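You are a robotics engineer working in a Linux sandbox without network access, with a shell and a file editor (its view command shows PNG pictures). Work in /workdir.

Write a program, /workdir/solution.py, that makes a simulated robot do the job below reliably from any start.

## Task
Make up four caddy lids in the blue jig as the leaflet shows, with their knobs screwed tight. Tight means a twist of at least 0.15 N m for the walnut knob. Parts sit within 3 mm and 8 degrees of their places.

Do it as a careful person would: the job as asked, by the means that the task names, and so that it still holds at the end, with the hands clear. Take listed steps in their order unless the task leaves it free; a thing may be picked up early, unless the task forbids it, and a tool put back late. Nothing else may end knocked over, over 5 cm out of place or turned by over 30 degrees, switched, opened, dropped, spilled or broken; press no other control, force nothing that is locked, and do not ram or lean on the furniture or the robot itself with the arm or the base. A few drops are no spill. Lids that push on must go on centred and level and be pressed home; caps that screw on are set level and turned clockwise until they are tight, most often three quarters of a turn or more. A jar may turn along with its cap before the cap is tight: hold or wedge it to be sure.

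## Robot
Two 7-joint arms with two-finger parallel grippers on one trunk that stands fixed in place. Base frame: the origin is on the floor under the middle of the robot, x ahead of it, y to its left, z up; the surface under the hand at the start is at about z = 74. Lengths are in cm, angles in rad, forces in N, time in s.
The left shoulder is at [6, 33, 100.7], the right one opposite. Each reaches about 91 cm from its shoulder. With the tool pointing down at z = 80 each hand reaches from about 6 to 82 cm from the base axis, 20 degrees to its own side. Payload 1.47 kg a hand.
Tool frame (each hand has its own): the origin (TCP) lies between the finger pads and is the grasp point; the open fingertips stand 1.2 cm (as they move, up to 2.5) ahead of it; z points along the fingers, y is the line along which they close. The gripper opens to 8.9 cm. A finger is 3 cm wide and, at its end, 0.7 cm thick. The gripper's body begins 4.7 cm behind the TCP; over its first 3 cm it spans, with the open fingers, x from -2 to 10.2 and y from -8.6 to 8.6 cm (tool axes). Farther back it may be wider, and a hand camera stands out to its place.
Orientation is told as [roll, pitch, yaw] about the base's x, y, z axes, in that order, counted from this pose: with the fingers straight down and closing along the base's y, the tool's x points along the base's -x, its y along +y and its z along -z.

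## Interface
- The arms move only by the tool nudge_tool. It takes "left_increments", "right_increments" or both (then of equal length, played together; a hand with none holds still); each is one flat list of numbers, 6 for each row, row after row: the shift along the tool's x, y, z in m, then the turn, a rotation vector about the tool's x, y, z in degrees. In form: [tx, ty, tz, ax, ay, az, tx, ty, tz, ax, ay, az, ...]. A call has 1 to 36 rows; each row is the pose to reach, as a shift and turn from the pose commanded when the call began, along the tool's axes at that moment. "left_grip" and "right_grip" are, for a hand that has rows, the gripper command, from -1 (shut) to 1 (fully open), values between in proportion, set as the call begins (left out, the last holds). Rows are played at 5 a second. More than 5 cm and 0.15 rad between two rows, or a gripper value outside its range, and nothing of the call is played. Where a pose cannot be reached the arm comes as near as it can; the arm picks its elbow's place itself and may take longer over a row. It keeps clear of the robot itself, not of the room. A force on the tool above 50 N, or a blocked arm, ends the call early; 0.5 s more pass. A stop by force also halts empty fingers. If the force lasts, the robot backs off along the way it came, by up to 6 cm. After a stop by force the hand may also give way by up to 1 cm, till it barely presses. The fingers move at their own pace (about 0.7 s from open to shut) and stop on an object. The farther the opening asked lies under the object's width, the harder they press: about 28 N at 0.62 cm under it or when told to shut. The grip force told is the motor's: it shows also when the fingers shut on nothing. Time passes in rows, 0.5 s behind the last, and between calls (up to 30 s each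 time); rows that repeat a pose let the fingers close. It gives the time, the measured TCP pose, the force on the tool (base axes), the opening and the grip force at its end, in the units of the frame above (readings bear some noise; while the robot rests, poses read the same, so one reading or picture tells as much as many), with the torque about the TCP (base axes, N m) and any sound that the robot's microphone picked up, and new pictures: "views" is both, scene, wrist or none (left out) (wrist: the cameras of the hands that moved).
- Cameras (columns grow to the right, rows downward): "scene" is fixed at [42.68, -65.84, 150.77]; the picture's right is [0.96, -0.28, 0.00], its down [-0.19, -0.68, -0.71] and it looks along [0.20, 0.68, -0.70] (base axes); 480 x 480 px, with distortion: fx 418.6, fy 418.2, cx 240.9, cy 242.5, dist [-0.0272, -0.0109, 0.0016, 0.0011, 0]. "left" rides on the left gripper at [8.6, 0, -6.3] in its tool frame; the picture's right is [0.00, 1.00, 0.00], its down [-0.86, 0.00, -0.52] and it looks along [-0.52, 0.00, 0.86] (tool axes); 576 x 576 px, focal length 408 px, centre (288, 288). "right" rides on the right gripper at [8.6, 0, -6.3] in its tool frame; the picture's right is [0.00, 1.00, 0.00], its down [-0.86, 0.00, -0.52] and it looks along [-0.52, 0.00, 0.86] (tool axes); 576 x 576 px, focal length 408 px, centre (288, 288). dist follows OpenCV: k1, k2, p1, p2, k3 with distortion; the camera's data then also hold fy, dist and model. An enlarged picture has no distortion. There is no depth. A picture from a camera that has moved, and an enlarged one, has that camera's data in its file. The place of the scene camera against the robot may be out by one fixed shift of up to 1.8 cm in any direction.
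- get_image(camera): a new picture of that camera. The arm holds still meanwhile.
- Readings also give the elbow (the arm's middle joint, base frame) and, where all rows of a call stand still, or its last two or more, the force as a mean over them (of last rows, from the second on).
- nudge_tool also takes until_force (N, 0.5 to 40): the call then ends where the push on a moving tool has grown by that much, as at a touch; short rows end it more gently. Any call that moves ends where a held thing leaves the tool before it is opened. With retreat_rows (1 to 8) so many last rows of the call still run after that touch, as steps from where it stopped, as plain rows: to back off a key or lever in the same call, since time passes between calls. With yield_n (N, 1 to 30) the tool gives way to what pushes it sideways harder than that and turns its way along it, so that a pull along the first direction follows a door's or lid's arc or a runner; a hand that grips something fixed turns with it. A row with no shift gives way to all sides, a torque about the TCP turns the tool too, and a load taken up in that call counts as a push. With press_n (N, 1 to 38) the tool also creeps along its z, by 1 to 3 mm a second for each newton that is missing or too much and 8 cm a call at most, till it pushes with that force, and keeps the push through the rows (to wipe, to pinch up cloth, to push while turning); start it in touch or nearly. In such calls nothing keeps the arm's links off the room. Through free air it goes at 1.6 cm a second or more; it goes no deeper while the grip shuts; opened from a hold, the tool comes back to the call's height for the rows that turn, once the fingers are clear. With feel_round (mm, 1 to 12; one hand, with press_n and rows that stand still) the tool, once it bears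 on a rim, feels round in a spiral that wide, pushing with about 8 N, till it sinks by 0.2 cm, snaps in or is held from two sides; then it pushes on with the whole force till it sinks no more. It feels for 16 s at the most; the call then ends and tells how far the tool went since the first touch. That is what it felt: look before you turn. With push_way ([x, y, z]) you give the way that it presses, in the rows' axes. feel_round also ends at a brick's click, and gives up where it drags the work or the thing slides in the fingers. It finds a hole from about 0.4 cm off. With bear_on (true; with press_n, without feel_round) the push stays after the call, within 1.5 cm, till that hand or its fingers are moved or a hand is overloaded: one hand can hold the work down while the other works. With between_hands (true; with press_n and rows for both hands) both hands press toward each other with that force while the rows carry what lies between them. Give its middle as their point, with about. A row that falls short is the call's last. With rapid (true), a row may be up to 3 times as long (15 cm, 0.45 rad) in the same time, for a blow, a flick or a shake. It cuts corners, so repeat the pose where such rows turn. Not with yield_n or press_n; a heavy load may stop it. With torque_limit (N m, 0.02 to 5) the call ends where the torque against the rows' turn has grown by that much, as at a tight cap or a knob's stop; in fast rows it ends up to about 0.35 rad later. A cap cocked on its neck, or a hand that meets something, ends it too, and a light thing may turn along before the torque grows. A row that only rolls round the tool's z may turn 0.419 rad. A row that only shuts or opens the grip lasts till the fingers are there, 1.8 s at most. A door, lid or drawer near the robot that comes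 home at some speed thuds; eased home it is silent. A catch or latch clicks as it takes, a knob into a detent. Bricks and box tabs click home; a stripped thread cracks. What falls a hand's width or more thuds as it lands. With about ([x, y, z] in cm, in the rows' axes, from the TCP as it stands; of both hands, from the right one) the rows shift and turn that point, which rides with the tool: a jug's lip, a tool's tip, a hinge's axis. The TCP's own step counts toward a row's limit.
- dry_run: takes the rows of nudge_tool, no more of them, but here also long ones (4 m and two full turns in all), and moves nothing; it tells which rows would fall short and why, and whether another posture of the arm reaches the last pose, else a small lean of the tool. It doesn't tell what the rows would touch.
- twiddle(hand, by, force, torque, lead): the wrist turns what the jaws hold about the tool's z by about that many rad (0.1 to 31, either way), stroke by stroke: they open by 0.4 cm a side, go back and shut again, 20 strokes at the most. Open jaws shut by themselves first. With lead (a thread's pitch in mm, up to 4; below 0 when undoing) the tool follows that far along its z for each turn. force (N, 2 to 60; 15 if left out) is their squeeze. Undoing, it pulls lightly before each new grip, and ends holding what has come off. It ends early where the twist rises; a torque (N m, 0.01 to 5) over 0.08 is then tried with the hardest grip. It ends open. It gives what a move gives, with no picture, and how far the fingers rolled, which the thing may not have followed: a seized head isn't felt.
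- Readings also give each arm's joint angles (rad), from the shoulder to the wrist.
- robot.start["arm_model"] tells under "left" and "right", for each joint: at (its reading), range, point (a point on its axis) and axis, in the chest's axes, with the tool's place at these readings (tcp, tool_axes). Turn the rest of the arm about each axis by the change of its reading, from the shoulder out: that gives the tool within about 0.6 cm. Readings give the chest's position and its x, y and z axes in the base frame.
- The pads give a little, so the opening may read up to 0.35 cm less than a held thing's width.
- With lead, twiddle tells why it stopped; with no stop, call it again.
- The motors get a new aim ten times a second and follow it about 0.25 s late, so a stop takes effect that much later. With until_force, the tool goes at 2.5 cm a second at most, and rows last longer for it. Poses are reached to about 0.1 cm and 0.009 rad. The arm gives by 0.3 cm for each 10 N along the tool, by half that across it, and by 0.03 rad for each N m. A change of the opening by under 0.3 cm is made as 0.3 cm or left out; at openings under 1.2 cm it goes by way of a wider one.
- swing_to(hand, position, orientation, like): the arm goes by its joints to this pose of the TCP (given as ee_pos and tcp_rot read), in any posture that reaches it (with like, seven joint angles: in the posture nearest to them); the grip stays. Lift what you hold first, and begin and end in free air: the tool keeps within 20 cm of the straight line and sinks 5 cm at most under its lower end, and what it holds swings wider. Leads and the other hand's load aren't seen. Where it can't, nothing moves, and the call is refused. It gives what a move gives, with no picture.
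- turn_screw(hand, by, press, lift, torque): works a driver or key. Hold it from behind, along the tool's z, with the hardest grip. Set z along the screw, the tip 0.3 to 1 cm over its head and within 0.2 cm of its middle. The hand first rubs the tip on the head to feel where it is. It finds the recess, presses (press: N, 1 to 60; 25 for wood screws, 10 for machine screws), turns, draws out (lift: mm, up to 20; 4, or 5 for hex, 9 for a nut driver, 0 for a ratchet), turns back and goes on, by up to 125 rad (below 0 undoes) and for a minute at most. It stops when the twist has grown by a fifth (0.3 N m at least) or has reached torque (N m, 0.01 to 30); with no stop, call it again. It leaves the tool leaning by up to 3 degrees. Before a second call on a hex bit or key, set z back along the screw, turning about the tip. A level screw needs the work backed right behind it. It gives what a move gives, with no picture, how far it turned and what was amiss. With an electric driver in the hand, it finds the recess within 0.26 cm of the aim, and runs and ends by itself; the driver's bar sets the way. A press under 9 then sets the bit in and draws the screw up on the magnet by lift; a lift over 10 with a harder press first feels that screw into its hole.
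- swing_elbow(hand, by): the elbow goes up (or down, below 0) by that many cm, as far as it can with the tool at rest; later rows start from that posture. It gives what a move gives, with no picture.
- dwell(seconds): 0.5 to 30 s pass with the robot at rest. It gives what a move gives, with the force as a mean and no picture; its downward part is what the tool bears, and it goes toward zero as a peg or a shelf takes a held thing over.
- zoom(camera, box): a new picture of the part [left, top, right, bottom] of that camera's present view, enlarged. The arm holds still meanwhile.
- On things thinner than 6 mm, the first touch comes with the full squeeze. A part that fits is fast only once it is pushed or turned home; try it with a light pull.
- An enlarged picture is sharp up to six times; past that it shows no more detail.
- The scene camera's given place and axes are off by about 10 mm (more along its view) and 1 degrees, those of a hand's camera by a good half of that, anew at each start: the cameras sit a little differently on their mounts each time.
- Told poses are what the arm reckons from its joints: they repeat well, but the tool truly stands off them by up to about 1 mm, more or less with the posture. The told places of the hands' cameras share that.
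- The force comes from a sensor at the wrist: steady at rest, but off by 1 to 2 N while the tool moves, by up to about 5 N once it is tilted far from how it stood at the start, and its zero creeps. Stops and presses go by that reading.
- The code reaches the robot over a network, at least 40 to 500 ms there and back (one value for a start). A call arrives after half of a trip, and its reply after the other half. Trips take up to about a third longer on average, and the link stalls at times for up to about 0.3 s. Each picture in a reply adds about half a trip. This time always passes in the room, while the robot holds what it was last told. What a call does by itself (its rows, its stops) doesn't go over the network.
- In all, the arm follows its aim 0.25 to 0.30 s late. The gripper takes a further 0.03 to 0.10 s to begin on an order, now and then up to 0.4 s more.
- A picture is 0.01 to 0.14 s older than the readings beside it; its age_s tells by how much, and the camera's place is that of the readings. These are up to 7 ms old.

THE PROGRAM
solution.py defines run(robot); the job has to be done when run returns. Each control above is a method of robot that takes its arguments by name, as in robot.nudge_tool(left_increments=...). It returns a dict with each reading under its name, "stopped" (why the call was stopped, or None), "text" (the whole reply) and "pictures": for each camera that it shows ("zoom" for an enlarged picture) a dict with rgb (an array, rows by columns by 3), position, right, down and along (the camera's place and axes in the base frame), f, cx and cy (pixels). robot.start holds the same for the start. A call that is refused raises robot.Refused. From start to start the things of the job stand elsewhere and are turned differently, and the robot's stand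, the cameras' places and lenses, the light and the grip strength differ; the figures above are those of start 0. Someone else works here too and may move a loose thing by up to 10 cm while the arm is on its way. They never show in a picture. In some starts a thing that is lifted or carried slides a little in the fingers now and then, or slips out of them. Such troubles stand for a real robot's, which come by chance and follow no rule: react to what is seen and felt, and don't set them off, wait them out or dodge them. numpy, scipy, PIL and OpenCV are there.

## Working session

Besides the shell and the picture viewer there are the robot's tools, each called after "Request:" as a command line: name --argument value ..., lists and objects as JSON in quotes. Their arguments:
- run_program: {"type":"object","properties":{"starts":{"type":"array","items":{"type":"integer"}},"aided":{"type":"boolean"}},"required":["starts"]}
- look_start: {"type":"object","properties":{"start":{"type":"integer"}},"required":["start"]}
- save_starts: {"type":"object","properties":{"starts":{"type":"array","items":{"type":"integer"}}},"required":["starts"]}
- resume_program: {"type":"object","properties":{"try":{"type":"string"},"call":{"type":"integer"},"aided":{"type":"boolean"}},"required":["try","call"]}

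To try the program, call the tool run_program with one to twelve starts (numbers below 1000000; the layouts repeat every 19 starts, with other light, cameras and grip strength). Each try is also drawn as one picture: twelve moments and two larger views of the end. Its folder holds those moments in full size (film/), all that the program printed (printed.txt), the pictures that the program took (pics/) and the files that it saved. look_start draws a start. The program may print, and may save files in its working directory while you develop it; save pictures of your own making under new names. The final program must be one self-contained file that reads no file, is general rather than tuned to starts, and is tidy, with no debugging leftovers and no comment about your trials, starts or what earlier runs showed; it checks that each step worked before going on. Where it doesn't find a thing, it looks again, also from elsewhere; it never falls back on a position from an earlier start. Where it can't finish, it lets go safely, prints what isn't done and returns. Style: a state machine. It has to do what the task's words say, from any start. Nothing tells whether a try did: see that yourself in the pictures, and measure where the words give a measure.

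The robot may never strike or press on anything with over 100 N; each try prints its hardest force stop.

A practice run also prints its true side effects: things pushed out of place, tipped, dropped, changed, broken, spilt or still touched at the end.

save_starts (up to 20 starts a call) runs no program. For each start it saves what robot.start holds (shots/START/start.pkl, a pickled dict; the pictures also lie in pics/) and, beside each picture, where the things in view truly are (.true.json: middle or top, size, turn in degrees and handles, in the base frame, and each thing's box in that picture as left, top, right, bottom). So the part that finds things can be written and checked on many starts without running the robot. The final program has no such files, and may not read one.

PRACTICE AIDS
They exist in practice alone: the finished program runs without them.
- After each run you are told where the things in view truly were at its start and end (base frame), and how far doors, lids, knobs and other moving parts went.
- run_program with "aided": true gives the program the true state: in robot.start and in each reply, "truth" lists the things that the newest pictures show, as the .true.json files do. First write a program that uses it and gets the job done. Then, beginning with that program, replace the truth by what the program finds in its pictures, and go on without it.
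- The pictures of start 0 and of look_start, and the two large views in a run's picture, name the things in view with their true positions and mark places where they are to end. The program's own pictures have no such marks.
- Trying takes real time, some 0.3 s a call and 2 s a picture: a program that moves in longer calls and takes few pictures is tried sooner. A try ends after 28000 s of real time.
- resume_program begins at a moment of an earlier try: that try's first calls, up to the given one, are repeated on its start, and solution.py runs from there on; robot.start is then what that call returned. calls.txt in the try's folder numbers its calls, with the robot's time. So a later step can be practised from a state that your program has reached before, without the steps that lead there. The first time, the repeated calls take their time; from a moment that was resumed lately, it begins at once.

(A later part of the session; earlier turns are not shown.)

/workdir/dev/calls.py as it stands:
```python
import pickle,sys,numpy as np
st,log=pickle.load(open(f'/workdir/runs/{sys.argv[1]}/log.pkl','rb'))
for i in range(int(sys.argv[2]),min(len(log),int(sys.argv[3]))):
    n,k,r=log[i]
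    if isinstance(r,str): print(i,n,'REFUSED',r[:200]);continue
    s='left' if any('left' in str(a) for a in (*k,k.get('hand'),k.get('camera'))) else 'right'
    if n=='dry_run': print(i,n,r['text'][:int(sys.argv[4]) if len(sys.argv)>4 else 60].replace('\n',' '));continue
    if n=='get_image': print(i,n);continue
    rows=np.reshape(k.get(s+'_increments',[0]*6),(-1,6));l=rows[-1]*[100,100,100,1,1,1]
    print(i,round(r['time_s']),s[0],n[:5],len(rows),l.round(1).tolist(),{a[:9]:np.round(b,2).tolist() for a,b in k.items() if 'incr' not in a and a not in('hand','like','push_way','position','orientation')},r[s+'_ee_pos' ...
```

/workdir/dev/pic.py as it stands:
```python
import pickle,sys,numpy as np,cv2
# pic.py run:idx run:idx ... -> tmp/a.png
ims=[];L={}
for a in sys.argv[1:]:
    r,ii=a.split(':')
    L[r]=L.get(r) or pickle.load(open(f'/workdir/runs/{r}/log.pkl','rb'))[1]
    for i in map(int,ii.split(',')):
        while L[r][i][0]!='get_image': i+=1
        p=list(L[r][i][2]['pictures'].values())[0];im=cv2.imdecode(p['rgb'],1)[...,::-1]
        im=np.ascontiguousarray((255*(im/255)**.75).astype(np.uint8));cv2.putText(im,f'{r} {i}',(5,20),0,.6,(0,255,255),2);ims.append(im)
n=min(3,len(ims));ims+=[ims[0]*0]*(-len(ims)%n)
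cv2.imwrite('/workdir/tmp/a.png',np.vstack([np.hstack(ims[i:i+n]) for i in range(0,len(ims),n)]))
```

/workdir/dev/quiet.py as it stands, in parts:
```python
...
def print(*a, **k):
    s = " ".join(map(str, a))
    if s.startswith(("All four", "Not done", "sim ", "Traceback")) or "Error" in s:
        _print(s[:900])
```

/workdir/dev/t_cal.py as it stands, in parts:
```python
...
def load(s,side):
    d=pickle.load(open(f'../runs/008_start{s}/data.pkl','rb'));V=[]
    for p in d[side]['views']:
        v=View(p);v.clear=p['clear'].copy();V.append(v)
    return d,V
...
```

Request:
run_program --starts '[2000,2001,2002,2003,2004,2005,2006,2007,2008,2009,2010,2011]'

```text
start 2000: the program ran to its end; ended at 1138 s after 626 calls; force stops 0; side effects: none; picture: runs/023_start2000/film.png
truly, at the start (base frame, cm): lid core middle [31.9, -5.0, 75.8], turned 73.0 degrees; lid seal middle [51.5, 25.7, 75.7], turned -96.0 degrees; bamboo top middle [63.2, -6.8, 74.6], turned 63.0 degrees; lid core middle [29.0, 8.2, 75.8], turned -69.0 degrees; lid seal middle [50.6, 16.8, 75.7], turned -96.0 degrees; bamboo top middle [50.0, -24.8, 74.6], turned -96.0 degrees; lid core middle [32.7, 40.8, 75.8], turned -61.0 degrees; lid seal middle [59.4, 25.0, 75.7], turned -96.0 degrees; bamboo top middle [63.3, -22.9, 74.6], turned 78.0 degrees; lid core middle [51.1, 39.4, 75.8], turned 18.0 degrees; lid seal middle [58.5, 16.0, 75.7], turned -96.0 degrees; bamboo top middle [39.1, -26.2, 74.6], turned 147.0 degrees; walnut knob middle [51.3, -42.7, 75.3], turned -64.0 degrees; walnut knob middle [35.5, -38.1, 75.3], turned 176.0 degrees; walnut knob middle [35.4, -17.3, 75.3], turned -67.0 degrees; walnut knob middle [77.8, -27.0, 75.3], turned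 155.0 degrees
truly, at the end (base frame, cm): lid core middle [43.2, -8.8, 76.6], turned 89.0 degrees; lid seal middle [52.8, 0.8, 76.4], turned -92.0 degrees; bamboo top middle [43.2, 0.8, 77.3], turned 87.0 degrees; lid core middle [43.2, 0.8, 76.6], turned -91.0 degrees; lid seal middle [43.2, 0.8, 76.4], turned -93.0 degrees; bamboo top middle [52.8, -8.8, 77.3], turned -92.0 degrees; lid core middle [52.8, 0.8, 76.6], turned -91.0 degrees; lid seal middle [43.2, -8.8, 76.4], turned -92.0 degrees; bamboo top middle [43.2, -8.8, 77.3], turned 88.0 degrees; lid core middle [52.8, -8.8, 76.6], turned -1.0 degrees; lid seal middle [52.8, -8.8, 76.4], turned -91.0 degrees; bamboo top middle [52.8, 0.8, 77.3], turned 177.0 degrees; walnut knob middle [43.2, -8.8, 79.2], turned 92.0 degrees; walnut knob middle [52.8, 0.8, 79.2], turned -26.0 degrees; walnut knob middle [52.8, -8.8, 79.2], turned 91.0 degrees; walnut knob middle [43.2, 0.8, 79.2], turned -33.0 degrees
align: the core does not lie properly in the fingers
insert: the seal is not in the left hand
take: the seal is not in the right hand
All four lids are made up and tight.
The knob of lid 1 bore 0.196 N m.
The knob of lid 2 bore 0.209 N m.
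The knob of lid 3 bore 0.198 N m.
The knob of lid 4 bore 0.194 N m.
sim 1138 s, real 1183 s, 626 calls, r/runs/023_start2000

start 2001: the program ran to its end; ended at 982 s after 563 calls; force stops 0; side effects: none; picture: runs/023_start2001/film.png
truly, at the start (base frame, cm): lid core middle [68.4, 42.3, 75.8], turned 70.0 degrees; lid seal middle [59.0, 28.2, 75.7], turned -89.0 degrees; bamboo top middle [51.2, -20.7, 74.6], turned 67.0 degrees; lid core middle [53.0, 38.8, 75.8], turned 92.0 degrees; lid seal middle [59.2, 19.2, 75.7], turned -89.0 degrees; bamboo top middle [40.9, -9.2, 74.6], turned 114.0 degrees; lid core middle [38.4, 29.7, 75.8], turned 113.0 degrees; lid seal middle [67.0, 28.4, 75.7], turned -89.0 degrees; bamboo top middle [68.5, -19.9, 74.6], turned 72.0 degrees; lid core middle [51.3, 48.2, 75.8], turned 104.0 degrees; lid seal middle [67.2, 19.4, 75.7], turned -89.0 degrees; walnut knob middle [39.1, 6.5, 75.3], turned -30.0 degrees; walnut knob middle [75.5, -31.9, 75.3], turned -84.0 degrees; walnut knob middle [38.6, -36.5, 75.3], turned 111.0 degrees; walnut knob middle [61.0, -18.3, 75.3], turned 123.0 degrees; seal board middle [63.1, 23.8, 74.7], turned -89.0 degrees
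truly, at the end (base frame, cm): lid core middle [53.2, 5.8, 76.6], turned 89.0 degrees; bamboo top middle [62.8, 5.8, 77.3], turned 88.0 degrees; bamboo top middle [53.2, -3.8, 77.3], turned 87.0 degrees; lid seal middle [53.2, 5.8, 76.4], turned -92.0 degrees; bamboo top middle [53.2, 5.8, 77.3], turned 87.0 degrees; lid core middle [53.2, -3.8, 76.6], turned 89.0 degrees; bamboo top middle [62.8, -3.8, 77.3], turned 88.0 degrees; walnut knob middle [62.8, 5.8, 79.2], turned 129.0 degrees; walnut knob middle [53.2, -3.8, 79.2], turned 70.0 degrees; walnut knob middle [53.2, 5.8, 79.2], turned -91.0 degrees; walnut knob middle [62.8, -3.8, 79.2], turned -69.0 degrees
carry: the core is not in the left hand
align: the core does not lie properly in the fingers
All four lids are made up and tight.
The knob of lid 1 bore 0.193 N m.
The knob of lid 2 bore 0.190 N m.
The knob of lid 3 bore 0.204 N m.
The knob of lid 4 bore 0.207 N m.
sim 982 s, real 1013 s, 563 calls, r/runs/023_start2001

start 2002: the program ran to its end; ended at 864 s after 507 calls; force stops 0; side effects: none; picture: runs/023_start2002/film.png
truly, at the start (base frame, cm): lid core middle [83.1, 16.9, 75.8], turned -20.0 degrees; lid seal middle [62.5, 20.6, 75.7], turned -82.0 degrees; bamboo top middle [79.2, -38.8, 74.6], turned -166.0 degrees; lid core middle [69.8, 33.0, 75.8], turned -40.0 degrees; lid seal middle [63.8, 11.7, 75.7], turned -82.0 degrees; bamboo top middle [77.6, -6.7, 74.6], turned -173.0 degrees; lid core middle [48.0, -9.0, 75.8], turned -52.0 degrees; lid seal middle [70.4, 21.8, 75.7], turned -82.0 degrees; bamboo top middle [77.9, 2.1, 74.6], turned 7.0 degrees; lid core middle [56.5, 33.6, 75.8], turned -153.0 degrees; lid seal middle [71.7, 12.8,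 75.7], turned -82.0 degrees; bamboo top middle [56.7, -45.2, 74.6], turned -109.0 degrees; walnut knob middle [58.8, -55.4, 75.3], turned -59.0 degrees; walnut knob middle [75.5, -30.3, 75.3], turned -45.0 degrees; walnut knob middle [47.1, -23.8, 75.3], turned 91.0 degrees; walnut knob middle [69.0, -33.1, 75.3], turned -93.0 degrees
truly, at the end (base frame, cm): lid core middle [67.8, -4.2, 76.6], turned 0.0 degrees; lid seal middle [58.2, -13.8, 76.4], turned -91.0 degrees; bamboo top middle [67.9, -4.2, 77.3], turned 179.0 degrees; lid core middle [58.2, -13.8, 76.6], turned 0.0 degrees; lid seal middle [67.8, -13.8, 76.4], turned -91.0 degrees; bamboo top middle [58.2, -13.8, 77.3], turned 178.0 degrees; lid core middle [67.8, -13.8, 76.6], turned -91.0 degrees; lid seal middle [67.8, -4.2, 76.4], turned -91.0 degrees; bamboo top middle [67.8, -13.8, 77.3], turned -2.0 degrees; lid core middle [58.2, -4.2, 76.6], turned 179.0 degrees; lid seal middle [58.2, -4.2, 76.4], turned -92.0 degrees; bamboo top middle [58.2, -4.2, 77.3], turned -92.0 degrees; walnut knob middle [67.8, -13.8, 79.2], turned 106.0 degrees; walnut knob middle [58.2, -13.8, 79.2], turned 120.0 degrees; walnut knob middle [58.2, -4.2, 79.2], turned -111.0 degrees; walnut knob middle [67.8, -4.2, 79.2], turned 77.0 degrees
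All four lids are made up and tight.
The knob of lid 1 bore 0.195 N m.
The knob of lid 2 bore 0.196 N m.
The knob of lid 3 bore 0.193 N m.
The knob of lid 4 bore 0.204 N m.
sim 864 s, real 923 s, 507 calls, r/runs/023_start2002

start 2003: the program ran to its end; ended at 873 s after 499 calls; force stops 0; side effects: none; picture: runs/023_start2003/film.png
truly, at the start (base frame, cm): lid core middle [43.6, 17.3, 75.8], turned -21.0 degrees; lid seal middle [57.9, 30.4, 75.7], turned -79.0 degrees; bamboo top middle [48.2, -22.4, 74.6], turned -19.0 degrees; lid core middle [40.1, 9.8, 75.8], turned 140.0 degrees; lid seal middle [59.6, 21.6, 75.7], turned -79.0 degrees; bamboo top middle [46.1, -32.1, 74.6], turned 67.0 degrees; lid core middle [45.3, 32.0, 75.8], turned 120.0 degrees; lid seal middle [65.8, 31.9, 75.7], turned -79.0 degrees; bamboo top middle [69.9, -13.4, 74.6], turned 20.0 degrees; lid core middle [50.0, 46.0, 75.8], turned -116.0 degrees; lid seal middle [67.5, 23.1, 75.7], turned -79.0 degrees; bamboo top middle [58.6, -26.5, 74.6], turned -160.0 degrees; walnut knob middle [75.5, -28.1, 75.3], turned -126.0 degrees; walnut knob middle [43.1, 1.7, 75.3], turned -154.0 degrees; walnut knob middle [55.1, -16.8, 75.3], turned 120.0 degrees; walnut knob middle [72.5, -23.1, 75.3], turned -166.0 degrees
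truly, at the end (base frame, cm): lid core middle [62.8, -3.8, 76.6], turned -1.0 degrees; bamboo top middle [62.8, -3.8, 77.3], turned -3.0 degrees; bamboo top middle [62.8, 5.8, 77.3], turned 88.0 degrees; lid core middle [53.3, 5.7, 76.6], turned 90.0 degrees; bamboo top middle [53.2, -3.8, 77.3], turned -3.0 degrees; lid core middle [53.2, -3.8, 76.6], turned -91.0 degrees; lid seal middle [53.3, 5.7, 76.4], turned -91.0 degrees; bamboo top middle [53.3, 5.7, 77.3], turned 179.0 degrees; walnut knob middle [53.2, -3.8, 79.2], turned 38.0 degrees; walnut knob middle [53.3, 5.7, 79.2], turned 5.0 degrees; walnut knob middle [62.8, 5.8, 79.2], turned -85.0 degrees; walnut knob middle [62.8, -3.8, 79.2], turned -8.0 degrees; seal board middle [62.7, 26.8, 74.7], turned -79.0 degrees
All four lids are made up and tight.
The knob of lid 1 bore 0.202 N m.
The knob of lid 2 bore 0.208 N m.
The knob of lid 3 bore 0.213 N m.
The knob of lid 4 bore 0.192 N m.
sim 873 s, real 896 s, 499 calls, r/runs/023_start2003

start 2004: the program ran to its end; ended at 1134 s after 581 calls; force stops 0; side effects: none; picture: runs/023_start2004/film.png
truly, at the start (base frame, cm): lid core middle [33.0, 5.5, 75.8], turned -49.0 degrees; lid seal middle [54.4, 18.2, 75.7], turned -99.0 degrees; bamboo top middle [41.1, -32.7, 74.6], turned 131.0 degrees; lid core middle [48.5, 30.8, 75.8], turned 178.0 degrees; lid seal middle [52.9, 9.3, 75.7], turned -99.0 degrees; bamboo top middle [36.0, -14.1, 74.6], turned 171.0 degrees; lid core middle [70.5, 11.4, 75.8], turned -6.0 degrees; lid seal middle [62.3, 16.9, 75.7], turned -99.0 degrees; bamboo top middle [68.6, -11.3, 74.6], turned 120.0 degrees; lid core middle [39.7, 12.7, 75.8], turned -179.0 degrees; lid seal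 middle [60.8, 8.0, 75.7], turned -99.0 degrees; bamboo top middle [39.0, -50.3, 74.6], turned -52.0 degrees; walnut knob middle [66.4, -27.6, 75.3], turned 102.0 degrees; walnut knob middle [38.5, -3.5, 75.3], turned -18.0 degrees; walnut knob middle [62.8, -35.6, 75.3], turned -77.0 degrees; walnut knob middle [75.5, -32.2, 75.3], turned 18.0 degrees
truly, at the end (base frame, cm): lid core middle [48.2, -4.2, 76.6], turned -90.0 degrees; lid seal middle [57.8, -4.2, 76.4], turned -91.0 degrees; bamboo top middle [57.8, -4.2, 77.3], turned 88.0 degrees; lid core middle [57.8, -4.2, 76.6], turned 180.0 degrees; lid seal middle [48.2, -4.2, 76.4], turned -91.0 degrees; bamboo top middle [48.3, -4.3, 77.3], turned 178.0 degrees; lid core middle [48.2, -13.8, 76.6], turned 0.0 degrees; lid seal middle [57.9, -13.9, 76.4], turned -91.0 degrees; bamboo top middle [57.9, -13.9, 77.3], turned 89.0 degrees; lid core middle [57.8, -13.8, 76.6], turned 180.0 degrees; lid seal middle [48.2, -13.8, 76.4], turned -91.0 degrees; walnut knob middle [57.8, -13.8, 79.2], turned 76.0 degrees; tea brick middle [49.0, 78.0, 74.9], turned -89.0 degrees
align: the core does not lie properly in the fingers
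carry: the right hand was stopped in row 6 (right hand): the held thing left the tool; the commanded pose is now the measured one
All four lids are made up and tight.
The knob of lid 1 bore 0.206 N m.
The knob of lid 2 bore 0.216 N m.
The knob of lid 3 bore 0.204 N m.
The knob of lid 4 bore 0.191 N m.
sim 1134 s, real 1162 s, 581 calls, r/runs/023_start2004

start 2005: the program ran to its end; ended at 797 s after 498 calls; force stops 0; side effects: none; picture: runs/023_start2005/film.png
truly, at the start (base frame, cm): lid core middle [47.8, -1.1, 75.8], turned -97.0 degrees; lid seal middle [61.7, 28.0, 75.7], turned -80.0 degrees; bamboo top middle [58.0, -17.6, 74.6], turned -179.0 degrees; lid core middle [78.3, 1.0, 75.8], turned 88.0 degrees; lid seal middle [63.2, 19.2, 75.7], turned -80.0 degrees; bamboo top middle [46.1, -24.9, 74.6], turned 98.0 degrees; lid core middle [80.2, 17.0, 75.8], turned -66.0 degrees; lid seal middle [69.5, 29.4, 75.7], turned -80.0 degrees; bamboo top middle [79.4, -8.0, 74.6], turned -167.0 degrees; lid core middle [52.7, 25.0, 75.8], turned 4.0 degrees; lid seal middle [71.1, 20.6, 75.7], turned -80.0 degrees; bamboo top middle [66.9, -26.0, 74.6], turned -37.0 degrees; walnut knob middle [48.7, -16.0, 75.3], turned 136.0 degrees; walnut knob middle [49.3, -9.7, 75.3], turned -108.0 degrees; walnut knob middle [59.8, -30.8, 75.3], turned -111.0 degrees; walnut knob middle [56.5, -38.8, 75.3], turned -176.0 degrees
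truly, at the end (base frame, cm): lid core middle [67.8, -3.9, 76.6], turned -90.0 degrees; bamboo top middle [58.2, 5.7, 77.3], turned 179.0 degrees; lid core middle [67.8, 5.8, 76.6], turned 89.0 degrees; bamboo top middle [67.9, -3.9, 77.3], turned 89.0 degrees; lid core middle [58.2, -3.8, 76.6], turned -90.0 degrees; bamboo top middle [67.8, 5.8, 77.3], turned 177.0 degrees; lid core middle [58.2, 5.8, 76.6], turned 0.0 degrees; bamboo top middle [58.3, -3.9, 77.3], turned -1.0 degrees; walnut knob middle [67.8, -3.9, 79.2], turned -61.0 degrees; walnut knob middle [67.8, 5.8, 79.2], turned 49.0 degrees; walnut knob middle [58.2, -3.8, 79.2], turned 56.0 degrees; walnut knob middle [58.2, 5.8, 79.2], turned -16.0 degrees
All four lids are made up and tight.
The knob of lid 1 bore 0.220 N m.
The knob of lid 2 bore 0.202 N m.
The knob of lid 3 bore 0.212 N m.
The knob of lid 4 bore 0.198 N m.
sim 797 s, real 811 s, 498 calls, r/runs/023_start2005

start 2006: the program ran to its end; ended at 1269 s after 637 calls; force stops 0; side effects: none; picture: runs/023_start2006/film.png
truly, at the start (base frame, cm): lid core middle [42.2, -2.8, 75.8], turned -96.0 degrees; lid seal middle [61.5, 13.6, 75.7], turned -98.0 degrees; bamboo top middle [53.2, -44.7, 74.6], turned -176.0 degrees; lid core middle [51.0, 23.0, 75.8], turned -130.0 degrees; lid seal middle [60.2, 4.6, 75.7], turned -98.0 degrees; bamboo top middle [55.7, -35.9, 74.6], turned -159.0 degrees; lid core middle [51.2, 13.5, 75.8], turned 166.0 degrees; lid seal middle [69.4, 12.4, 75.7], turned -98.0 degrees; bamboo top middle [73.3, -50.9, 74.6], turned 57.0 degrees; lid core middle [69.7, 28.3, 75.8], turned 125.0 degrees; lid seal middle [68.1, 3.5, 75.7], turned -98.0 degrees; bamboo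 top middle [61.1, -57.7, 74.6], turned -2.0 degrees; walnut knob middle [75.9, -15.0, 75.3], turned -37.0 degrees; walnut knob middle [41.4, -10.6, 75.3], turned 141.0 degrees; walnut knob middle [43.6, -21.7, 75.3], turned 61.0 degrees; walnut knob middle [46.5, -49.1, 75.3], turned -118.0 degrees
truly, at the end (base frame, cm): lid core middle [62.8, -9.2, 76.6], turned -90.0 degrees; lid seal middle [53.2, -9.2, 76.4], turned -92.0 degrees; bamboo top middle [62.8, -9.2, 77.3], turned 179.0 degrees; lid core middle [53.2, -9.2, 76.6], turned -91.0 degrees; lid seal middle [62.8, -18.8, 76.4], turned -91.0 degrees; bamboo top middle [62.8, -18.8, 77.3], turned 179.0 degrees; lid core middle [62.8, -18.8, 76.6], turned 180.0 degrees; lid seal middle [62.8, -9.2, 76.4], turned -91.0 degrees; bamboo top middle [53.3, -18.8, 77.3], turned 89.0 degrees; lid core middle [53.2, -18.8, 76.6], turned 90.0 degrees; lid seal middle [53.2, -18.8, 76.4], turned -91.0 degrees; bamboo top middle [53.2, -9.2, 77.3], turned -2.0 degrees; walnut knob middle [62.8, -9.2, 79.2], turned 142.0 degrees; walnut knob middle [53.2, -18.8, 79.2], turned -95.0 degrees; walnut knob middle [53.2, -9.2, 79.2], turned -129.0 degrees; walnut knob middle [62.8, -18.8, 79.2], turned 47.0 degrees
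carry: the seal is not in the right hand
carry: the right hand was stopped in row 3 (right hand): the held thing left the tool; the commanded pose is now the measured one
carry: the knob is not in the right hand
All four lids are made up and tight.
The knob of lid 1 bore 0.220 N m.
The knob of lid 2 bore 0.208 N m.
The knob of lid 3 bore 0.200 N m.
The knob of lid 4 bore 0.203 N m.
sim 1268 s, real 1297 s, 637 calls, r/runs/023_start2006

start 2007: the program ran to its end; ended at 815 s after 492 calls; force stops 0; side effects: none; picture: runs/023_start2007/film.png
truly, at the start (base frame, cm): lid core middle [38.8, -14.6, 75.8], turned 130.0 degrees; lid seal middle [58.5, 18.0, 75.7], turned -71.0 degrees; bamboo top middle [40.4, -46.3, 74.6], turned 117.0 degrees; lid core middle [72.2, -6.4, 75.8], turned 127.0 degrees; lid seal middle [61.4, 9.5, 75.7], turned -71.0 degrees; bamboo top middle [64.7, -52.3, 74.6], turned -81.0 degrees; lid core middle [44.5, 3.2, 75.8], turned 91.0 degrees; lid seal middle [66.0, 20.6, 75.7], turned -71.0 degrees; bamboo top middle [63.0, -33.4, 74.6], turned -40.0 degrees; lid core middle [57.6, 34.5, 75.8], turned 173.0 degrees; lid seal middle [69.0, 12.1, 75.7], turned -71.0 degrees; bamboo top middle [51.2, -34.7, 74.6], turned 56.0 degrees; walnut knob middle [59.8, -62.2, 75.3], turned 118.0 degrees; walnut knob middle [45.8, -10.1, 75.3], turned -69.0 degrees; walnut knob middle [44.8, -22.4, 75.3], turned 113.0 degrees; walnut knob middle [42.4, -31.7, 75.3], turned 12.0 degrees
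truly, at the end (base frame, cm): lid core middle [62.8, -9.2, 76.6], turned 89.0 degrees; lid seal middle [53.2, -18.8, 76.4], turned -91.0 degrees; bamboo top middle [53.1, -9.2, 77.3], turned 88.0 degrees; lid core middle [53.2, -18.8, 76.6], turned 89.0 degrees; lid seal middle [62.8, -18.8, 76.4], turned -92.0 degrees; bamboo top middle [53.2, -18.8, 77.3], turned -92.0 degrees; lid core middle [62.8, -18.8, 76.6], turned 89.0 degrees; lid seal middle [62.8, -9.2, 76.4], turned -92.0 degrees; lid core middle [53.2, -9.2, 76.6], turned -180.0 degrees; lid seal middle [53.2, -9.3, 76.4], turned -91.0 degrees; bamboo top middle [62.8, -9.2, 77.3], turned 88.0 degrees; walnut knob middle [53.2, -18.8, 79.2], turned -79.0 degrees; walnut knob middle [53.2, -9.2, 79.2], turned 87.0 degrees; walnut knob middle [62.8, -9.2, 79.2], turned -92.0 degrees; tea brick middle [54.0, 73.0, 74.9], turned -89.0 degrees
All four lids are made up and tight.
The knob of lid 1 bore 0.192 N m.
The knob of lid 2 bore 0.207 N m.
The knob of lid 3 bore 0.218 N m.
The knob of lid 4 bore 0.198 N m.
sim 815 s, real 866 s, 492 calls, r/runs/023_start2007

start 2008: the program ran to its end; ended at 972 s after 517 calls; force stops 0; side effects: none; picture: runs/023_start2008/film.png
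truly, at the start (base frame, cm): lid core middle [55.2, 17.3, 75.8], turned -63.0 degrees; lid seal middle [67.1, 27.5, 75.7], turned -107.0 degrees; bamboo top middle [47.0, -22.9, 74.6], turned -151.0 degrees; lid core middle [51.6, 28.1, 75.8], turned -43.0 degrees; lid seal middle [64.5, 18.9, 75.7], turned -107.0 degrees; bamboo top middle [75.5, -6.7, 74.6], turned 8.0 degrees; lid core middle [47.8, 4.7, 75.8], turned 161.0 degrees; lid seal middle [74.8, 25.2, 75.7], turned -107.0 degrees; bamboo top middle [45.8, -5.3, 74.6], turned 85.0 degrees; lid core middle [47.9, 48.1, 75.8], turned 1.0 degrees; lid seal middle [72.2, 16.6, 75.7], turned -107.0 degrees; bamboo top middle [67.0, -25.7, 74.6], turned -131.0 degrees; walnut knob middle [75.5, -14.7, 75.3], turned -106.0 degrees; walnut knob middle [54.1, -39.0, 75.3], turned 12.0 degrees; walnut knob middle [49.6, -35.2, 75.3], turned -8.0 degrees; walnut knob middle [68.8, -33.5, 75.3], turned -140.0 degrees
truly, at the end (base frame, cm): lid core middle [58.2, -8.8, 76.6], turned -91.0 degrees; lid seal middle [58.2, -8.8, 76.4], turned -92.0 degrees; lid core middle [67.8, 0.8, 76.6], turned -1.0 degrees; lid seal middle [58.3, 0.7, 76.4], turned -91.0 degrees; bamboo top middle [67.8, 0.8, 77.3], turned -2.0 degrees; lid core middle [67.8, -8.8, 76.6], turned -180.0 degrees; lid seal middle [67.8, 0.8, 76.4], turned -92.0 degrees; bamboo top middle [58.2, -8.8, 77.3], turned 87.0 degrees; lid core middle [58.2, 0.8, 76.6], turned 0.0 degrees; lid seal middle [67.8, -8.8, 76.4], turned -91.0 degrees; bamboo top middle [67.8, -8.8, 77.3], turned -91.0 degrees; walnut knob middle [67.8, -8.8, 79.2], turned 56.0 degrees; walnut knob middle [67.8, 0.8, 79.2], turned 145.0 degrees
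All four lids are made up and tight.
The knob of lid 1 bore 0.220 N m.
The knob of lid 2 bore 0.199 N m.
The knob of lid 3 bore 0.205 N m.
The knob of lid 4 bore 0.192 N m.
sim 972 s, real 1019 s, 517 calls, r/runs/023_start2008

start 2009: the program ran to its end; ended at 1181 s after 632 calls; force stops 0; side effects: none; picture: runs/023_start2009/film.png
truly, at the start (base frame, cm): lid core middle [64.2, 32.7, 75.8], turned 88.0 degrees; lid seal middle [51.0, 23.3, 75.7], turned -93.0 degrees; bamboo top middle [40.8, -40.6, 74.6], turned -176.0 degrees; lid core middle [37.4, 20.2, 75.8], turned 132.0 degrees; lid seal middle [50.6, 14.3, 75.7], turned -93.0 degrees; bamboo top middle [45.5, -29.7, 74.6], turned -100.0 degrees; lid core middle [36.0, 0.3, 75.8], turned 28.0 degrees; lid seal middle [59.0, 22.9, 75.7], turned -93.0 degrees; bamboo top middle [55.3, -36.4, 74.6], turned -70.0 degrees; lid core middle [35.5, 28.5, 75.8], turned -104.0 degrees; lid seal middle [58.6, 13.9, 75.7], turned -93.0 degrees; bamboo top middle [37.4, -14.4, 74.6], turned 29.0 degrees; walnut knob middle [74.0, -46.9, 75.3], turned -86.0 degrees; walnut knob middle [63.2, -5.1, 75.3], turned -93.0 degrees; walnut knob middle [31.1, -39.4, 75.3], turned -132.0 degrees; walnut knob middle [60.0, -29.6, 75.3], turned 74.0 degrees
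truly, at the end (base frame, cm): bamboo top middle [57.9, -4.2, 77.3], turned 179.0 degrees; lid core middle [57.8, -4.2, 76.6], turned 90.0 degrees; bamboo top middle [57.8, -13.9, 77.3], turned -91.0 degrees; lid core middle [57.8, -13.8, 76.6], turned 0.0 degrees; lid seal middle [57.9, -4.2, 76.4], turned -91.0 degrees; bamboo top middle [48.2, -4.3, 77.3], turned -91.0 degrees; lid seal middle [57.8, -13.8, 76.4], turned -91.0 degrees; bamboo top middle [48.3, -13.9, 77.3], turned -2.0 degrees; walnut knob middle [48.2, -13.9, 79.2], turned 108.0 degrees; walnut knob middle [48.2, -4.3, 79.2], turned 99.0 degrees; walnut knob middle [57.8, -13.8, 79.2], turned 27.0 degrees; walnut knob middle [57.8, -4.2, 79.2], turned -118.0 degrees; seal board middle [54.8, 18.6, 74.7], turned -93.0 degrees
carry: the left hand was stopped in row 7 (left hand): the held thing left the tool; the commanded pose is now the measured one
carry: the left hand was stopped in row 8 (left hand): the held thing left the tool; the commanded pose is now the measured one
All four lids are made up and tight.
The knob of lid 1 bore 0.203 N m.
The knob of lid 2 bore 0.204 N m.
The knob of lid 3 bore 0.203 N m.
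The knob of lid 4 bore 0.220 N m.
sim 1181 s, real 1225 s, 632 calls, r/runs/023_start2009

start 2010: the program ran to its end; ended at 1167 s after 582 calls; force stops 0; side effects: none; picture: runs/023_start2010/film.png
truly, at the start (base frame, cm): lid core middle [46.8, 4.4, 75.8], turned 127.0 degrees; lid seal middle [59.5, 29.2, 75.7], turned -94.0 degrees; bamboo top middle [76.9, 11.5, 74.6], turned -95.0 degrees; lid core middle [44.3, 14.9, 75.8], turned -134.0 degrees; lid seal middle [58.9, 20.2, 75.7], turned -94.0 degrees; bamboo top middle [55.4, -32.3, 74.6], turned -149.0 degrees; lid core middle [47.0, 24.3, 75.8], turned 175.0 degrees; lid seal middle [67.5, 28.7, 75.7], turned -94.0 degrees; bamboo top middle [77.4, -10.5, 74.6], turned 148.0 degrees; lid core middle [56.2, 40.6, 75.8], turned -79.0 degrees; lid seal middle [66.9, 19.7, 75.7], turned -94.0 degrees; bamboo top middle [80.9, -31.1, 74.6], turned 63.0 degrees; walnut knob middle [49.0, -14.1, 75.3], turned -46.0 degrees; walnut knob middle [65.5, -25.8, 75.3], turned -133.0 degrees; walnut knob middle [59.4, -21.3, 75.3], turned 52.0 degrees; walnut knob middle [48.3, -2.2, 75.3], turned 173.0 degrees
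truly, at the end (base frame, cm): lid core middle [67.8, -3.8, 76.6], turned 89.0 degrees; lid seal middle [58.2, 5.8, 76.4], turned 179.0 degrees; bamboo top middle [67.9, 5.8, 77.3], turned -92.0 degrees; lid core middle [58.2, 5.8, 76.6], turned -90.0 degrees; bamboo top middle [67.8, -3.8, 77.3], turned 177.0 degrees; lid core middle [58.2, -3.9, 76.6], turned 180.0 degrees; bamboo top middle [58.3, -3.9, 77.3], turned 179.0 degrees; bamboo top middle [58.2, 5.8, 77.3], turned 88.0 degrees; walnut knob middle [67.8, -3.8, 79.2], turned 112.0 degrees; walnut knob middle [58.2, -3.9, 79.2], turned 26.0 degrees; walnut knob middle [58.2, 5.8, 79.2], turned 9.0 degrees; walnut knob middle [67.8, 5.7, 79.2], turned -25.0 degrees
carry: the left hand was stopped in row 4 (left hand): the held thing left the tool; the commanded pose is now the measured one
insert: the seal is not in the left hand
All four lids are made up and tight.
The knob of lid 1 bore 0.192 N m.
The knob of lid 2 bore 0.197 N m.
The knob of lid 3 bore 0.204 N m.
The knob of lid 4 bore 0.219 N m.
sim 1166 s, real 1176 s, 582 calls, r/runs/023_start2010

start 2011: the program ran to its end; ended at 1206 s after 607 calls; force stops 0; side effects: none; picture: runs/023_start2011/film.png
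truly, at the start (base frame, cm): lid core middle [54.3, 24.0, 75.8], turned -99.0 degrees; lid seal middle [70.3, 35.7, 75.7], turned -104.0 degrees; bamboo top middle [69.6, -27.5, 74.6], turned -65.0 degrees; lid core middle [73.0, 50.2, 75.8], turned -160.0 degrees; lid seal middle [68.1, 26.9, 75.7], turned -104.0 degrees; bamboo top middle [66.8, -18.3, 74.6], turned -13.0 degrees; lid core middle [55.2, 50.8, 75.8], turned -140.0 degrees; lid seal middle [78.0, 33.7, 75.7], turned -104.0 degrees; bamboo top middle [56.9, -14.3, 74.6], turned 121.0 degrees; lid core middle [49.5, 37.3, 75.8], turned 146.0 degrees; lid seal middle [75.8, 25.0, 75.7], turned -104.0 degrees; bamboo top middle [84.9, -32.6, 74.6], turned -19.0 degrees; walnut knob middle [54.0, 16.9, 75.3], turned 25.0 degrees; walnut knob middle [46.7, -27.7, 75.3], turned 107.0 degrees; walnut knob middle [58.4, -22.8, 75.3], turned -32.0 degrees; walnut knob middle [75.6, -11.6, 75.3], turned 83.0 degrees
truly, at the end (base frame, cm): lid core middle [72.8, 10.8, 76.6], turned -91.0 degrees; bamboo top middle [63.2, 10.8, 77.3], turned -91.0 degrees; lid core middle [72.8, 1.2, 76.6], turned 179.0 degrees; bamboo top middle [63.2, 1.2, 77.3], turned -1.0 degrees; lid core middle [63.2, 1.2, 76.6], turned 180.0 degrees; lid seal middle [72.8, 1.2, 76.4], turned -92.0 degrees; bamboo top middle [72.8, 10.8, 77.3], turned 88.0 degrees; lid core middle [63.2, 10.7, 76.6], turned -180.0 degrees; lid seal middle [72.8, 10.8, 76.4], turned 179.0 degrees; bamboo top middle [72.8, 1.2, 77.3], turned -3.0 degrees; walnut knob middle [72.8, 10.8, 79.2], turned -169.0 degrees; walnut knob middle [72.8, 1.2, 79.2], turned -72.0 degrees; walnut knob middle [63.2, 1.2, 79.2], turned 134.0 degrees; walnut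 knob middle [63.2, 10.7, 79.2], turned -85.0 degrees
carry: the left hand was stopped in row 8 (left hand): the held thing left the tool; the commanded pose is now the measured one
All four lids are made up and tight.
The knob of lid 1 bore 0.208 N m.
The knob of lid 2 bore 0.206 N m.
The knob of lid 3 bore 0.212 N m.
The knob of lid 4 bore 0.201 N m.
sim 1206 s, real 1245 s, 607 calls, r/runs/023_start2011
```

```bash
cd /workdir; cat dev/ends.py; python dev/ends.py 023; grep -c retry runs/023*/trace.txt | tr '\n' ' '; grep -h "!!" runs/023*/trace.txt | cut -c1-70 | sort | uniq -c
```

```text
import sys,glob,cv2,numpy as np,os
ims=[]
for d in sorted(glob.glob(f'/workdir/runs/{sys.argv[1]}_*')):
    f=sorted(x for x in glob.glob(d+'/pics/*.png') if 'scene' not in x)
    f.sort(key=lambda x:int(os.path.basename(x).split('_')[0]))
    im=cv2.imread(f[-2])[60:460,88:488];im=np.ascontiguousarray((255*(im/255)**.8).astype(np.uint8));cv2.putText(im,os.path.basename(d),(5,20),0,.6,(0,255,255),2);ims.append(im)
ims+=[ims[0]*0]*(-len(ims)%4)
cv2.imwrite('/workdir/tmp/a.png',np.vstack([np.hstack(ims[i:i+4]) for i in range(0,len(ims),4)]))
runs/023_start2000/trace.txt:0 runs/023_start2001/trace.txt:0 runs/023_start2002/trace.txt:1 runs/023_start2003/trace.txt:1 runs/023_start2004/trace.txt:0 runs/023_start2005/trace.txt:0 runs/023_start2006/trace.txt:0 runs/023_start2007/trace.txt:0 runs/023_start2008/trace.txt:1 runs/023_start2009/trace.txt:0 runs/023_start2010/trace.txt:0 runs/023_start2011/trace.txt:0       3    !! align the core does not lie properly in the fingers
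      1    !! carry the core is not in the left hand
      1    !! carry the knob is not in the right hand
      1    !! carry the left hand was stopped in row 4 (left hand): the held t
      1    !! carry the left hand was stopped in row 7 (left hand): the held t
      2    !! carry the left hand was stopped in row 8 (left hand): the held t
      1    !! carry the right hand was stopped in row 3 (right hand): the held
      1    !! carry the right hand was stopped in row 6 (right hand): the held
      1    !! carry the seal is not in the right hand
      2    !! insert the seal is not in the left hand
      1    !! take the seal is not in the right hand
```

View /workdir/tmp/a.png

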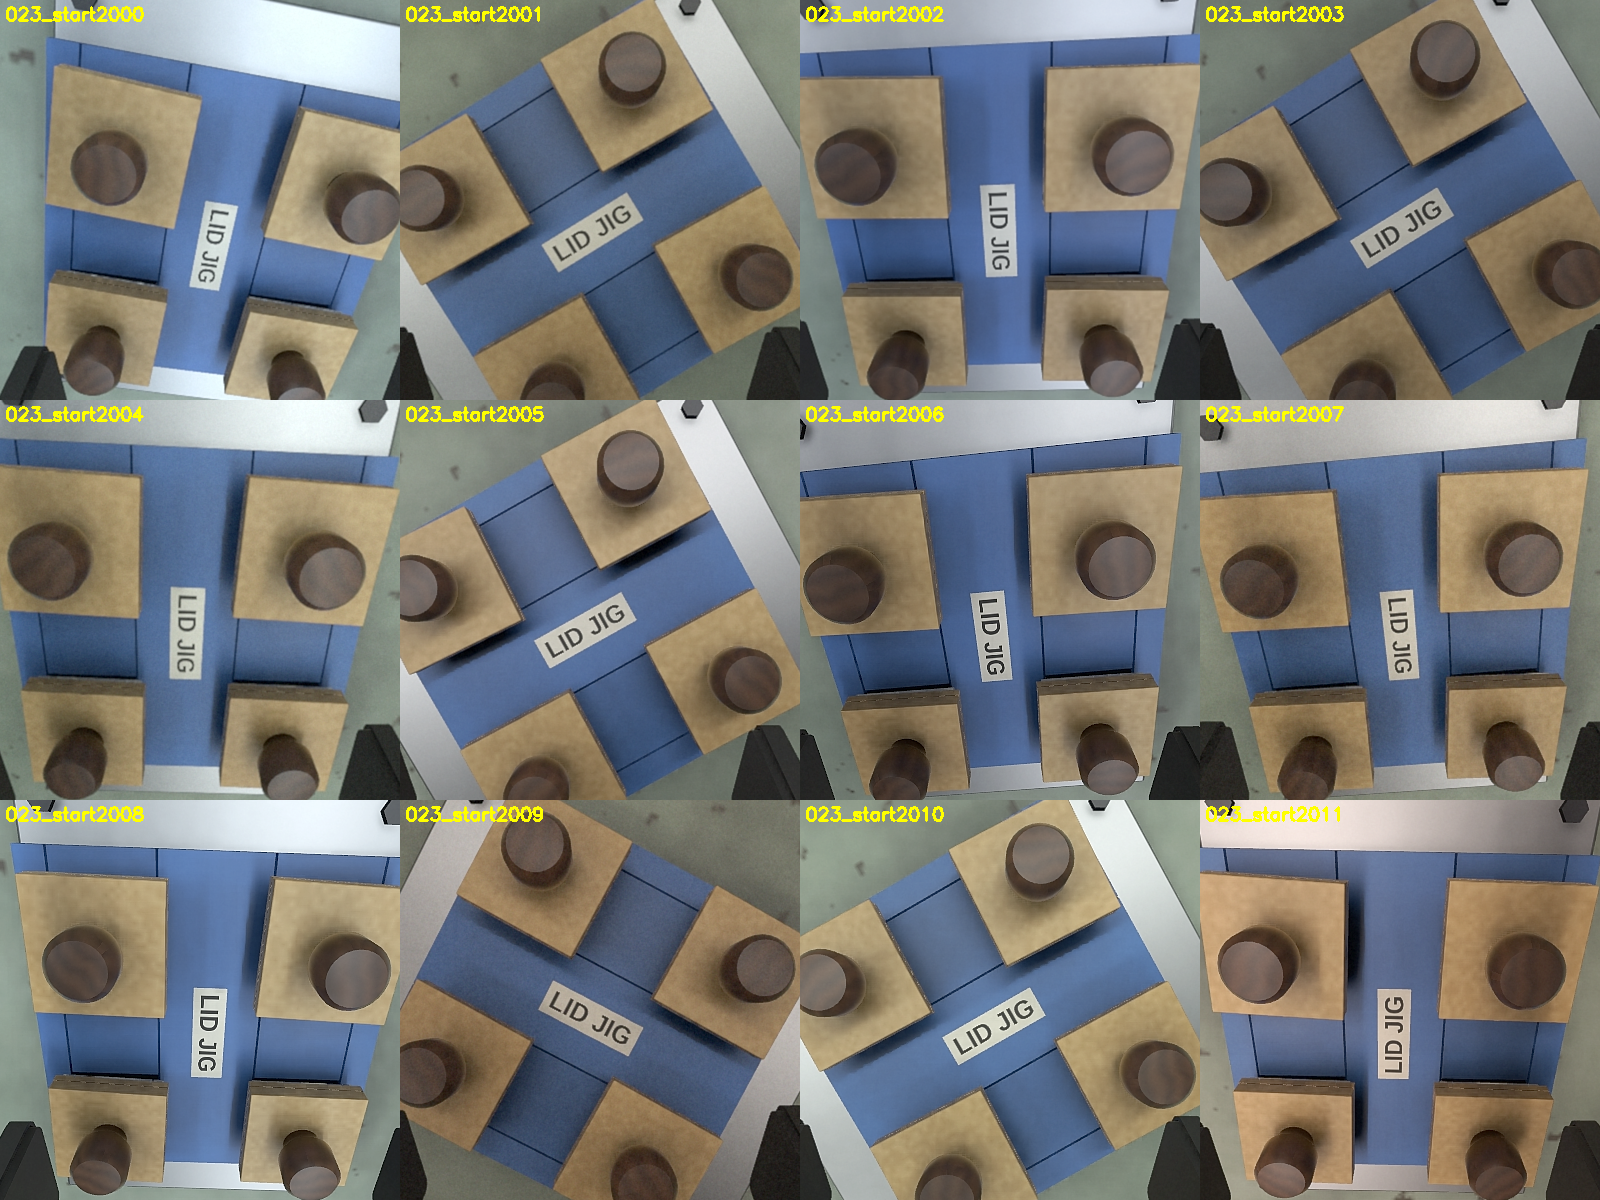

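```bash
cd /workdir; for r in 2000 2010; do grep -n "!! insert" -B7 -A14 runs/023_start$r/trace.txt | cut -c1-150 | grep -v "find_"; echo; done
```

```text
83-   325 #194-194 choose seal [59.39 24.91 75.59] left cost 0.5 pitch 0 swing 183>229 pocket 3 
84-   329 #194-197 approach [59.4  24.94 75.57] 
85-   336 #197-200 take w 5.12 f 24.6 held [0.   0.   1.92] 
86-   341 #200-203 carry  
89-   341 #203-204 align w 5.12 seat [0.   0.08 0.01] 
90:   !! insert the seal is not in the left hand
91-   344 #204-205 insert h 1.96 off [-0.05  0.  ] F [-0.1  0.2 -0.4] 
92-   347 #205-207 recover  
94-   368 #207-221 inspect [2, 2, 2, 1] [0, 1, 4, 4] leads [] cpu 5
95-   368 #221-221 choose seal ASTRAY [43.04 -8.92 76.69] right cost 3.3 pitch 0 swing 301>312 pocket None cpu 5
96-   382 #221-223 approach [43.04 -8.92 76.69] 
97-   387 #223-226 take w 5.12 f 24.5 held [0.04 0.05 2.26] 
98-   390 #226-229 carry  
100-   401 #229-235 put_down  
102-   415 #235-247 inspect [2, 2, 2, 1] [0, 1, 4, 4] leads [] cpu 7
103-   415 #247-247 choose seal ASTRAY [31.75 -9.74 74.19] right cost 3.5 pitch 0 swing 311>321 pocket None cpu 6
104-   438 #247-252 approach [31.75 -9.74 74.19] 

48-   254 #143-143 choose seal [58.89 20.31 75.51] left cost 0.2 pitch 0 swing 190>215 pocket 3 
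49-   266 #143-148 approach [58.9  20.28 75.51] 
50-   274 #148-151 take w 5.09 f 16.9 held [0.   0.   1.89] 
51-   279 #151-154 carry  
54-   279 #154-155 align w 5.09 seat [-0.03 -0.03  0.01] 
55:   !! insert the seal is not in the left hand
56-   281 #155-156 insert h 2.81 off [-0.05  0.03] F [-0.6 -0.1 -0.3] 
57-   285 #156-158 recover  
59-   300 #158-170 inspect [1, 1, 1, 1] [0, 4, 4, 4] leads [] cpu 6
60-   300 #170-170 choose seal ASTRAY [58.24 -4.57 76.64] right cost 3.5 pitch 0 swing 210>195 pocket None 
61-   321 #170-174 approach [58.24 -4.57 76.64] 
62-   328 #174-177 take w 5.09 f 19.4 held [ 0.03 -0.07  2.28] 
63-   332 #177-180 carry  
65-   344 #180-186 put_down  
67-   359 #186-198 inspect [1, 1, 1, 1] [0, 4, 4, 4] leads [] cpu 7
68-   359 #198-198 choose seal [ 69.68 -18.36  73.97] right cost 0.5 pitch 0 swing 285>295 pocket 1 
69-   377 #198-204 approach [ 69.69 -18.36  73.98] 
```

```bash
cd /workdir; sed -n 99,122p runs/023_start2000/trace.txt | cut -c1-170; python dev/pic.py 023_start2000:230,237,240,243 2>&1 | tail -1; python dev/calls.py 023_start2000 229 240 | cut -c1-150
```

```text
           find_held seal [0.28 0.07 0.03] [ 0.07  0.26 -0.01] 0.85
   401 #229-235 put_down  
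           find_astray at [31.8 -9.7 74.5] -> [31.75 -9.74 74.19] tilt 4 merit 0.87
   415 #235-247 inspect [2, 2, 2, 1] [0, 1, 4, 4] leads [] cpu 7
   415 #247-247 choose seal ASTRAY [31.75 -9.74 74.19] right cost 3.5 pitch 0 swing 311>321 pocket None cpu 6
   438 #247-252 approach [31.75 -9.74 74.19] 
   !! take the seal is not in the right hand
   443 #252-255 take w 4.45 f 1.0 held None 
   447 #255-257 recover  
           find_astray at [31.8 -9.7 74.5] -> [31.76 -9.77 74.06] tilt 1 merit 0.88
   461 #257-269 inspect [2, 2, 2, 1] [0, 1, 4, 4] leads [] cpu 6
   461 #269-269 choose seal [31.79 -9.74 74.01] right cost 0.4 pitch 0 swing 221>213 pocket 3 
   475 #269-275 approach [31.73 -9.79 74.01] 
   481 #275-278 take w 5.07 f 24.7 held [0.   0.   2.39] 
   485 #278-281 carry  
           find_held seal [ 0.   -0.03  0.  ] [0.05 0.07 0.08] 0.82
           find_seated core [-0.1   0.01  0.  ] [ 0.03  0.18 -0.13] 0.72
   485 #281-282 align w 5.07 seat [-0.1   0.01  0.  ] 
   492 #282-284 insert h -0.01 off [0.02 0.06] F [0.8 0.5 0.5] 
           find_seated seal [-0.04 -0.03  0.06] [-0.56 -0.22 -0.04] 0.98
   495 #284-287 release  
   495 #287-287 choose top [ 49.77 -24.79  73.97] right cost 0.0 pitch 0 swing 286>298 pocket 1 
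   500 #287-290 approach [ 49.82 -24.69  73.9 ] 
   506 #290-293 take w 5.64 f 27.7 held [0.   0.   2.54] 
229 get_image
230 392 r nudge 1 [0.3, -0.1, -0.0, -0.0, 0.0, -0.0] {} [31.82, -9.65, 82.29] 91 F [0.2, 0.5, 0.2] M 0.0 w 5.12 24.6 
231 395 r nudge 10 [0.0, -0.0, 5.0, 0.0, 0.0, 0.0] {'until_for': 5} [31.84, -9.67, 77.32] 91 F [0.3, 0.2, 0.8] M 0.0 w 5.12 24.6 
232 398 r nudge 9 [0.0, -0.0, 1.2, 0.0, 0.0, 0.0] {'until_for': 4} [31.84, -9.7, 76.32] 91 F [0.4, 0.5, 0.7] M 0.0 w 5.12 25.1 stopped in row 9 (right
233 399 r nudge 2 [0.0, 0.0, 0.0, 0.0, 0.0, 0.0] {'right_gri': 0.42} [31.84, -9.7, 76.32] 91 F [0.3, 0.5, 0.3] M 0.0 w 6.32 0.1 
234 401 r nudge 6 [-0.0, 0.0, -8.0, 0.0, 0.0, 0.0] {} [31.85, -9.7, 84.36] 91 F [0.3, 0.7, 0.2] M -0.01 w 6.32 0.1 
235 dry_run every row is in reach
236 404 r nudge 9 [0.2, -0.9, -3.0, 3.2, 5.2, -66.5] {'right_gri': 1.0} [32.75, -9.84, 87.32] 158 F [-0.1, 0.1, 0.4] M 0.0 w 8.89 0.0 
237 get_image
238 dry_run every row is in reach
239 407 r nudge 10 [-2.6, 3.3, 0.2, 19.3, 20.4, -62.4] {'right_gri': 1.0} [29.02, -11.81, 86.81] -137 F [-0.1, 1.3, -0.6] M -0.09 w 8.89 0.0 
```

```bash
cd /workdir; cat > tmp/snd.py <<'EOF'
import glob,pickle,sys,collections,re,numpy as np
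C=collections.Counter()
for f in sorted(glob.glob(f'runs/{sys.argv[1]}_*/log.pkl')):
    log=pickle.load(open(f,'rb'))[1]; mf=0;keys=set()
    for i,(n,k,r) in enumerate(log):
        if isinstance(r,str): C['REFUSED '+n+r[:50]]+=1; continue
        for key in r:
            if 'sound' in key or 'heard' in key: C[(key,str(r[key])[:50])]+=1
        if r.get('stopped'): C[re.sub(r'\d+|left|right','',str(r['stopped']))[:90]]+=1
        for s in('left','right'):
            if s+'_force' in r: mf=max(mf,np.linalg.norm(r[s+'_force']))
    print(f[5:-8],'%.0f N'%mf,end='; ')
print()
for k,v in C.most_common(): print(v,k)
EOF
python tmp/snd.py 023 | cut -c1-400 | head -30
```

```text
023_start2000 8 N; 023_start2001 13 N; 023_start2002 10 N; 023_start2003 6 N; 023_start2004 5 N; 023_start2005 5 N; 023_start2006 5 N; 023_start2007 4 N; 023_start2008 10 N; 023_start2009 5 N; 023_start2010 12 N; 023_start2011 12 N; 
208 stopped in row  ( hand): the force on the tool changed by as much as was asked; the comman
48 stopped in row  ( hand): the torque grew by the amount asked; the commanded pose is now th
11 stopped in row  ( hand): it sank and bears again, or is held from two sides; the commanded
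10 stopped in row  ( hand): the held thing  the tool; the commanded pose is now the measured 
```

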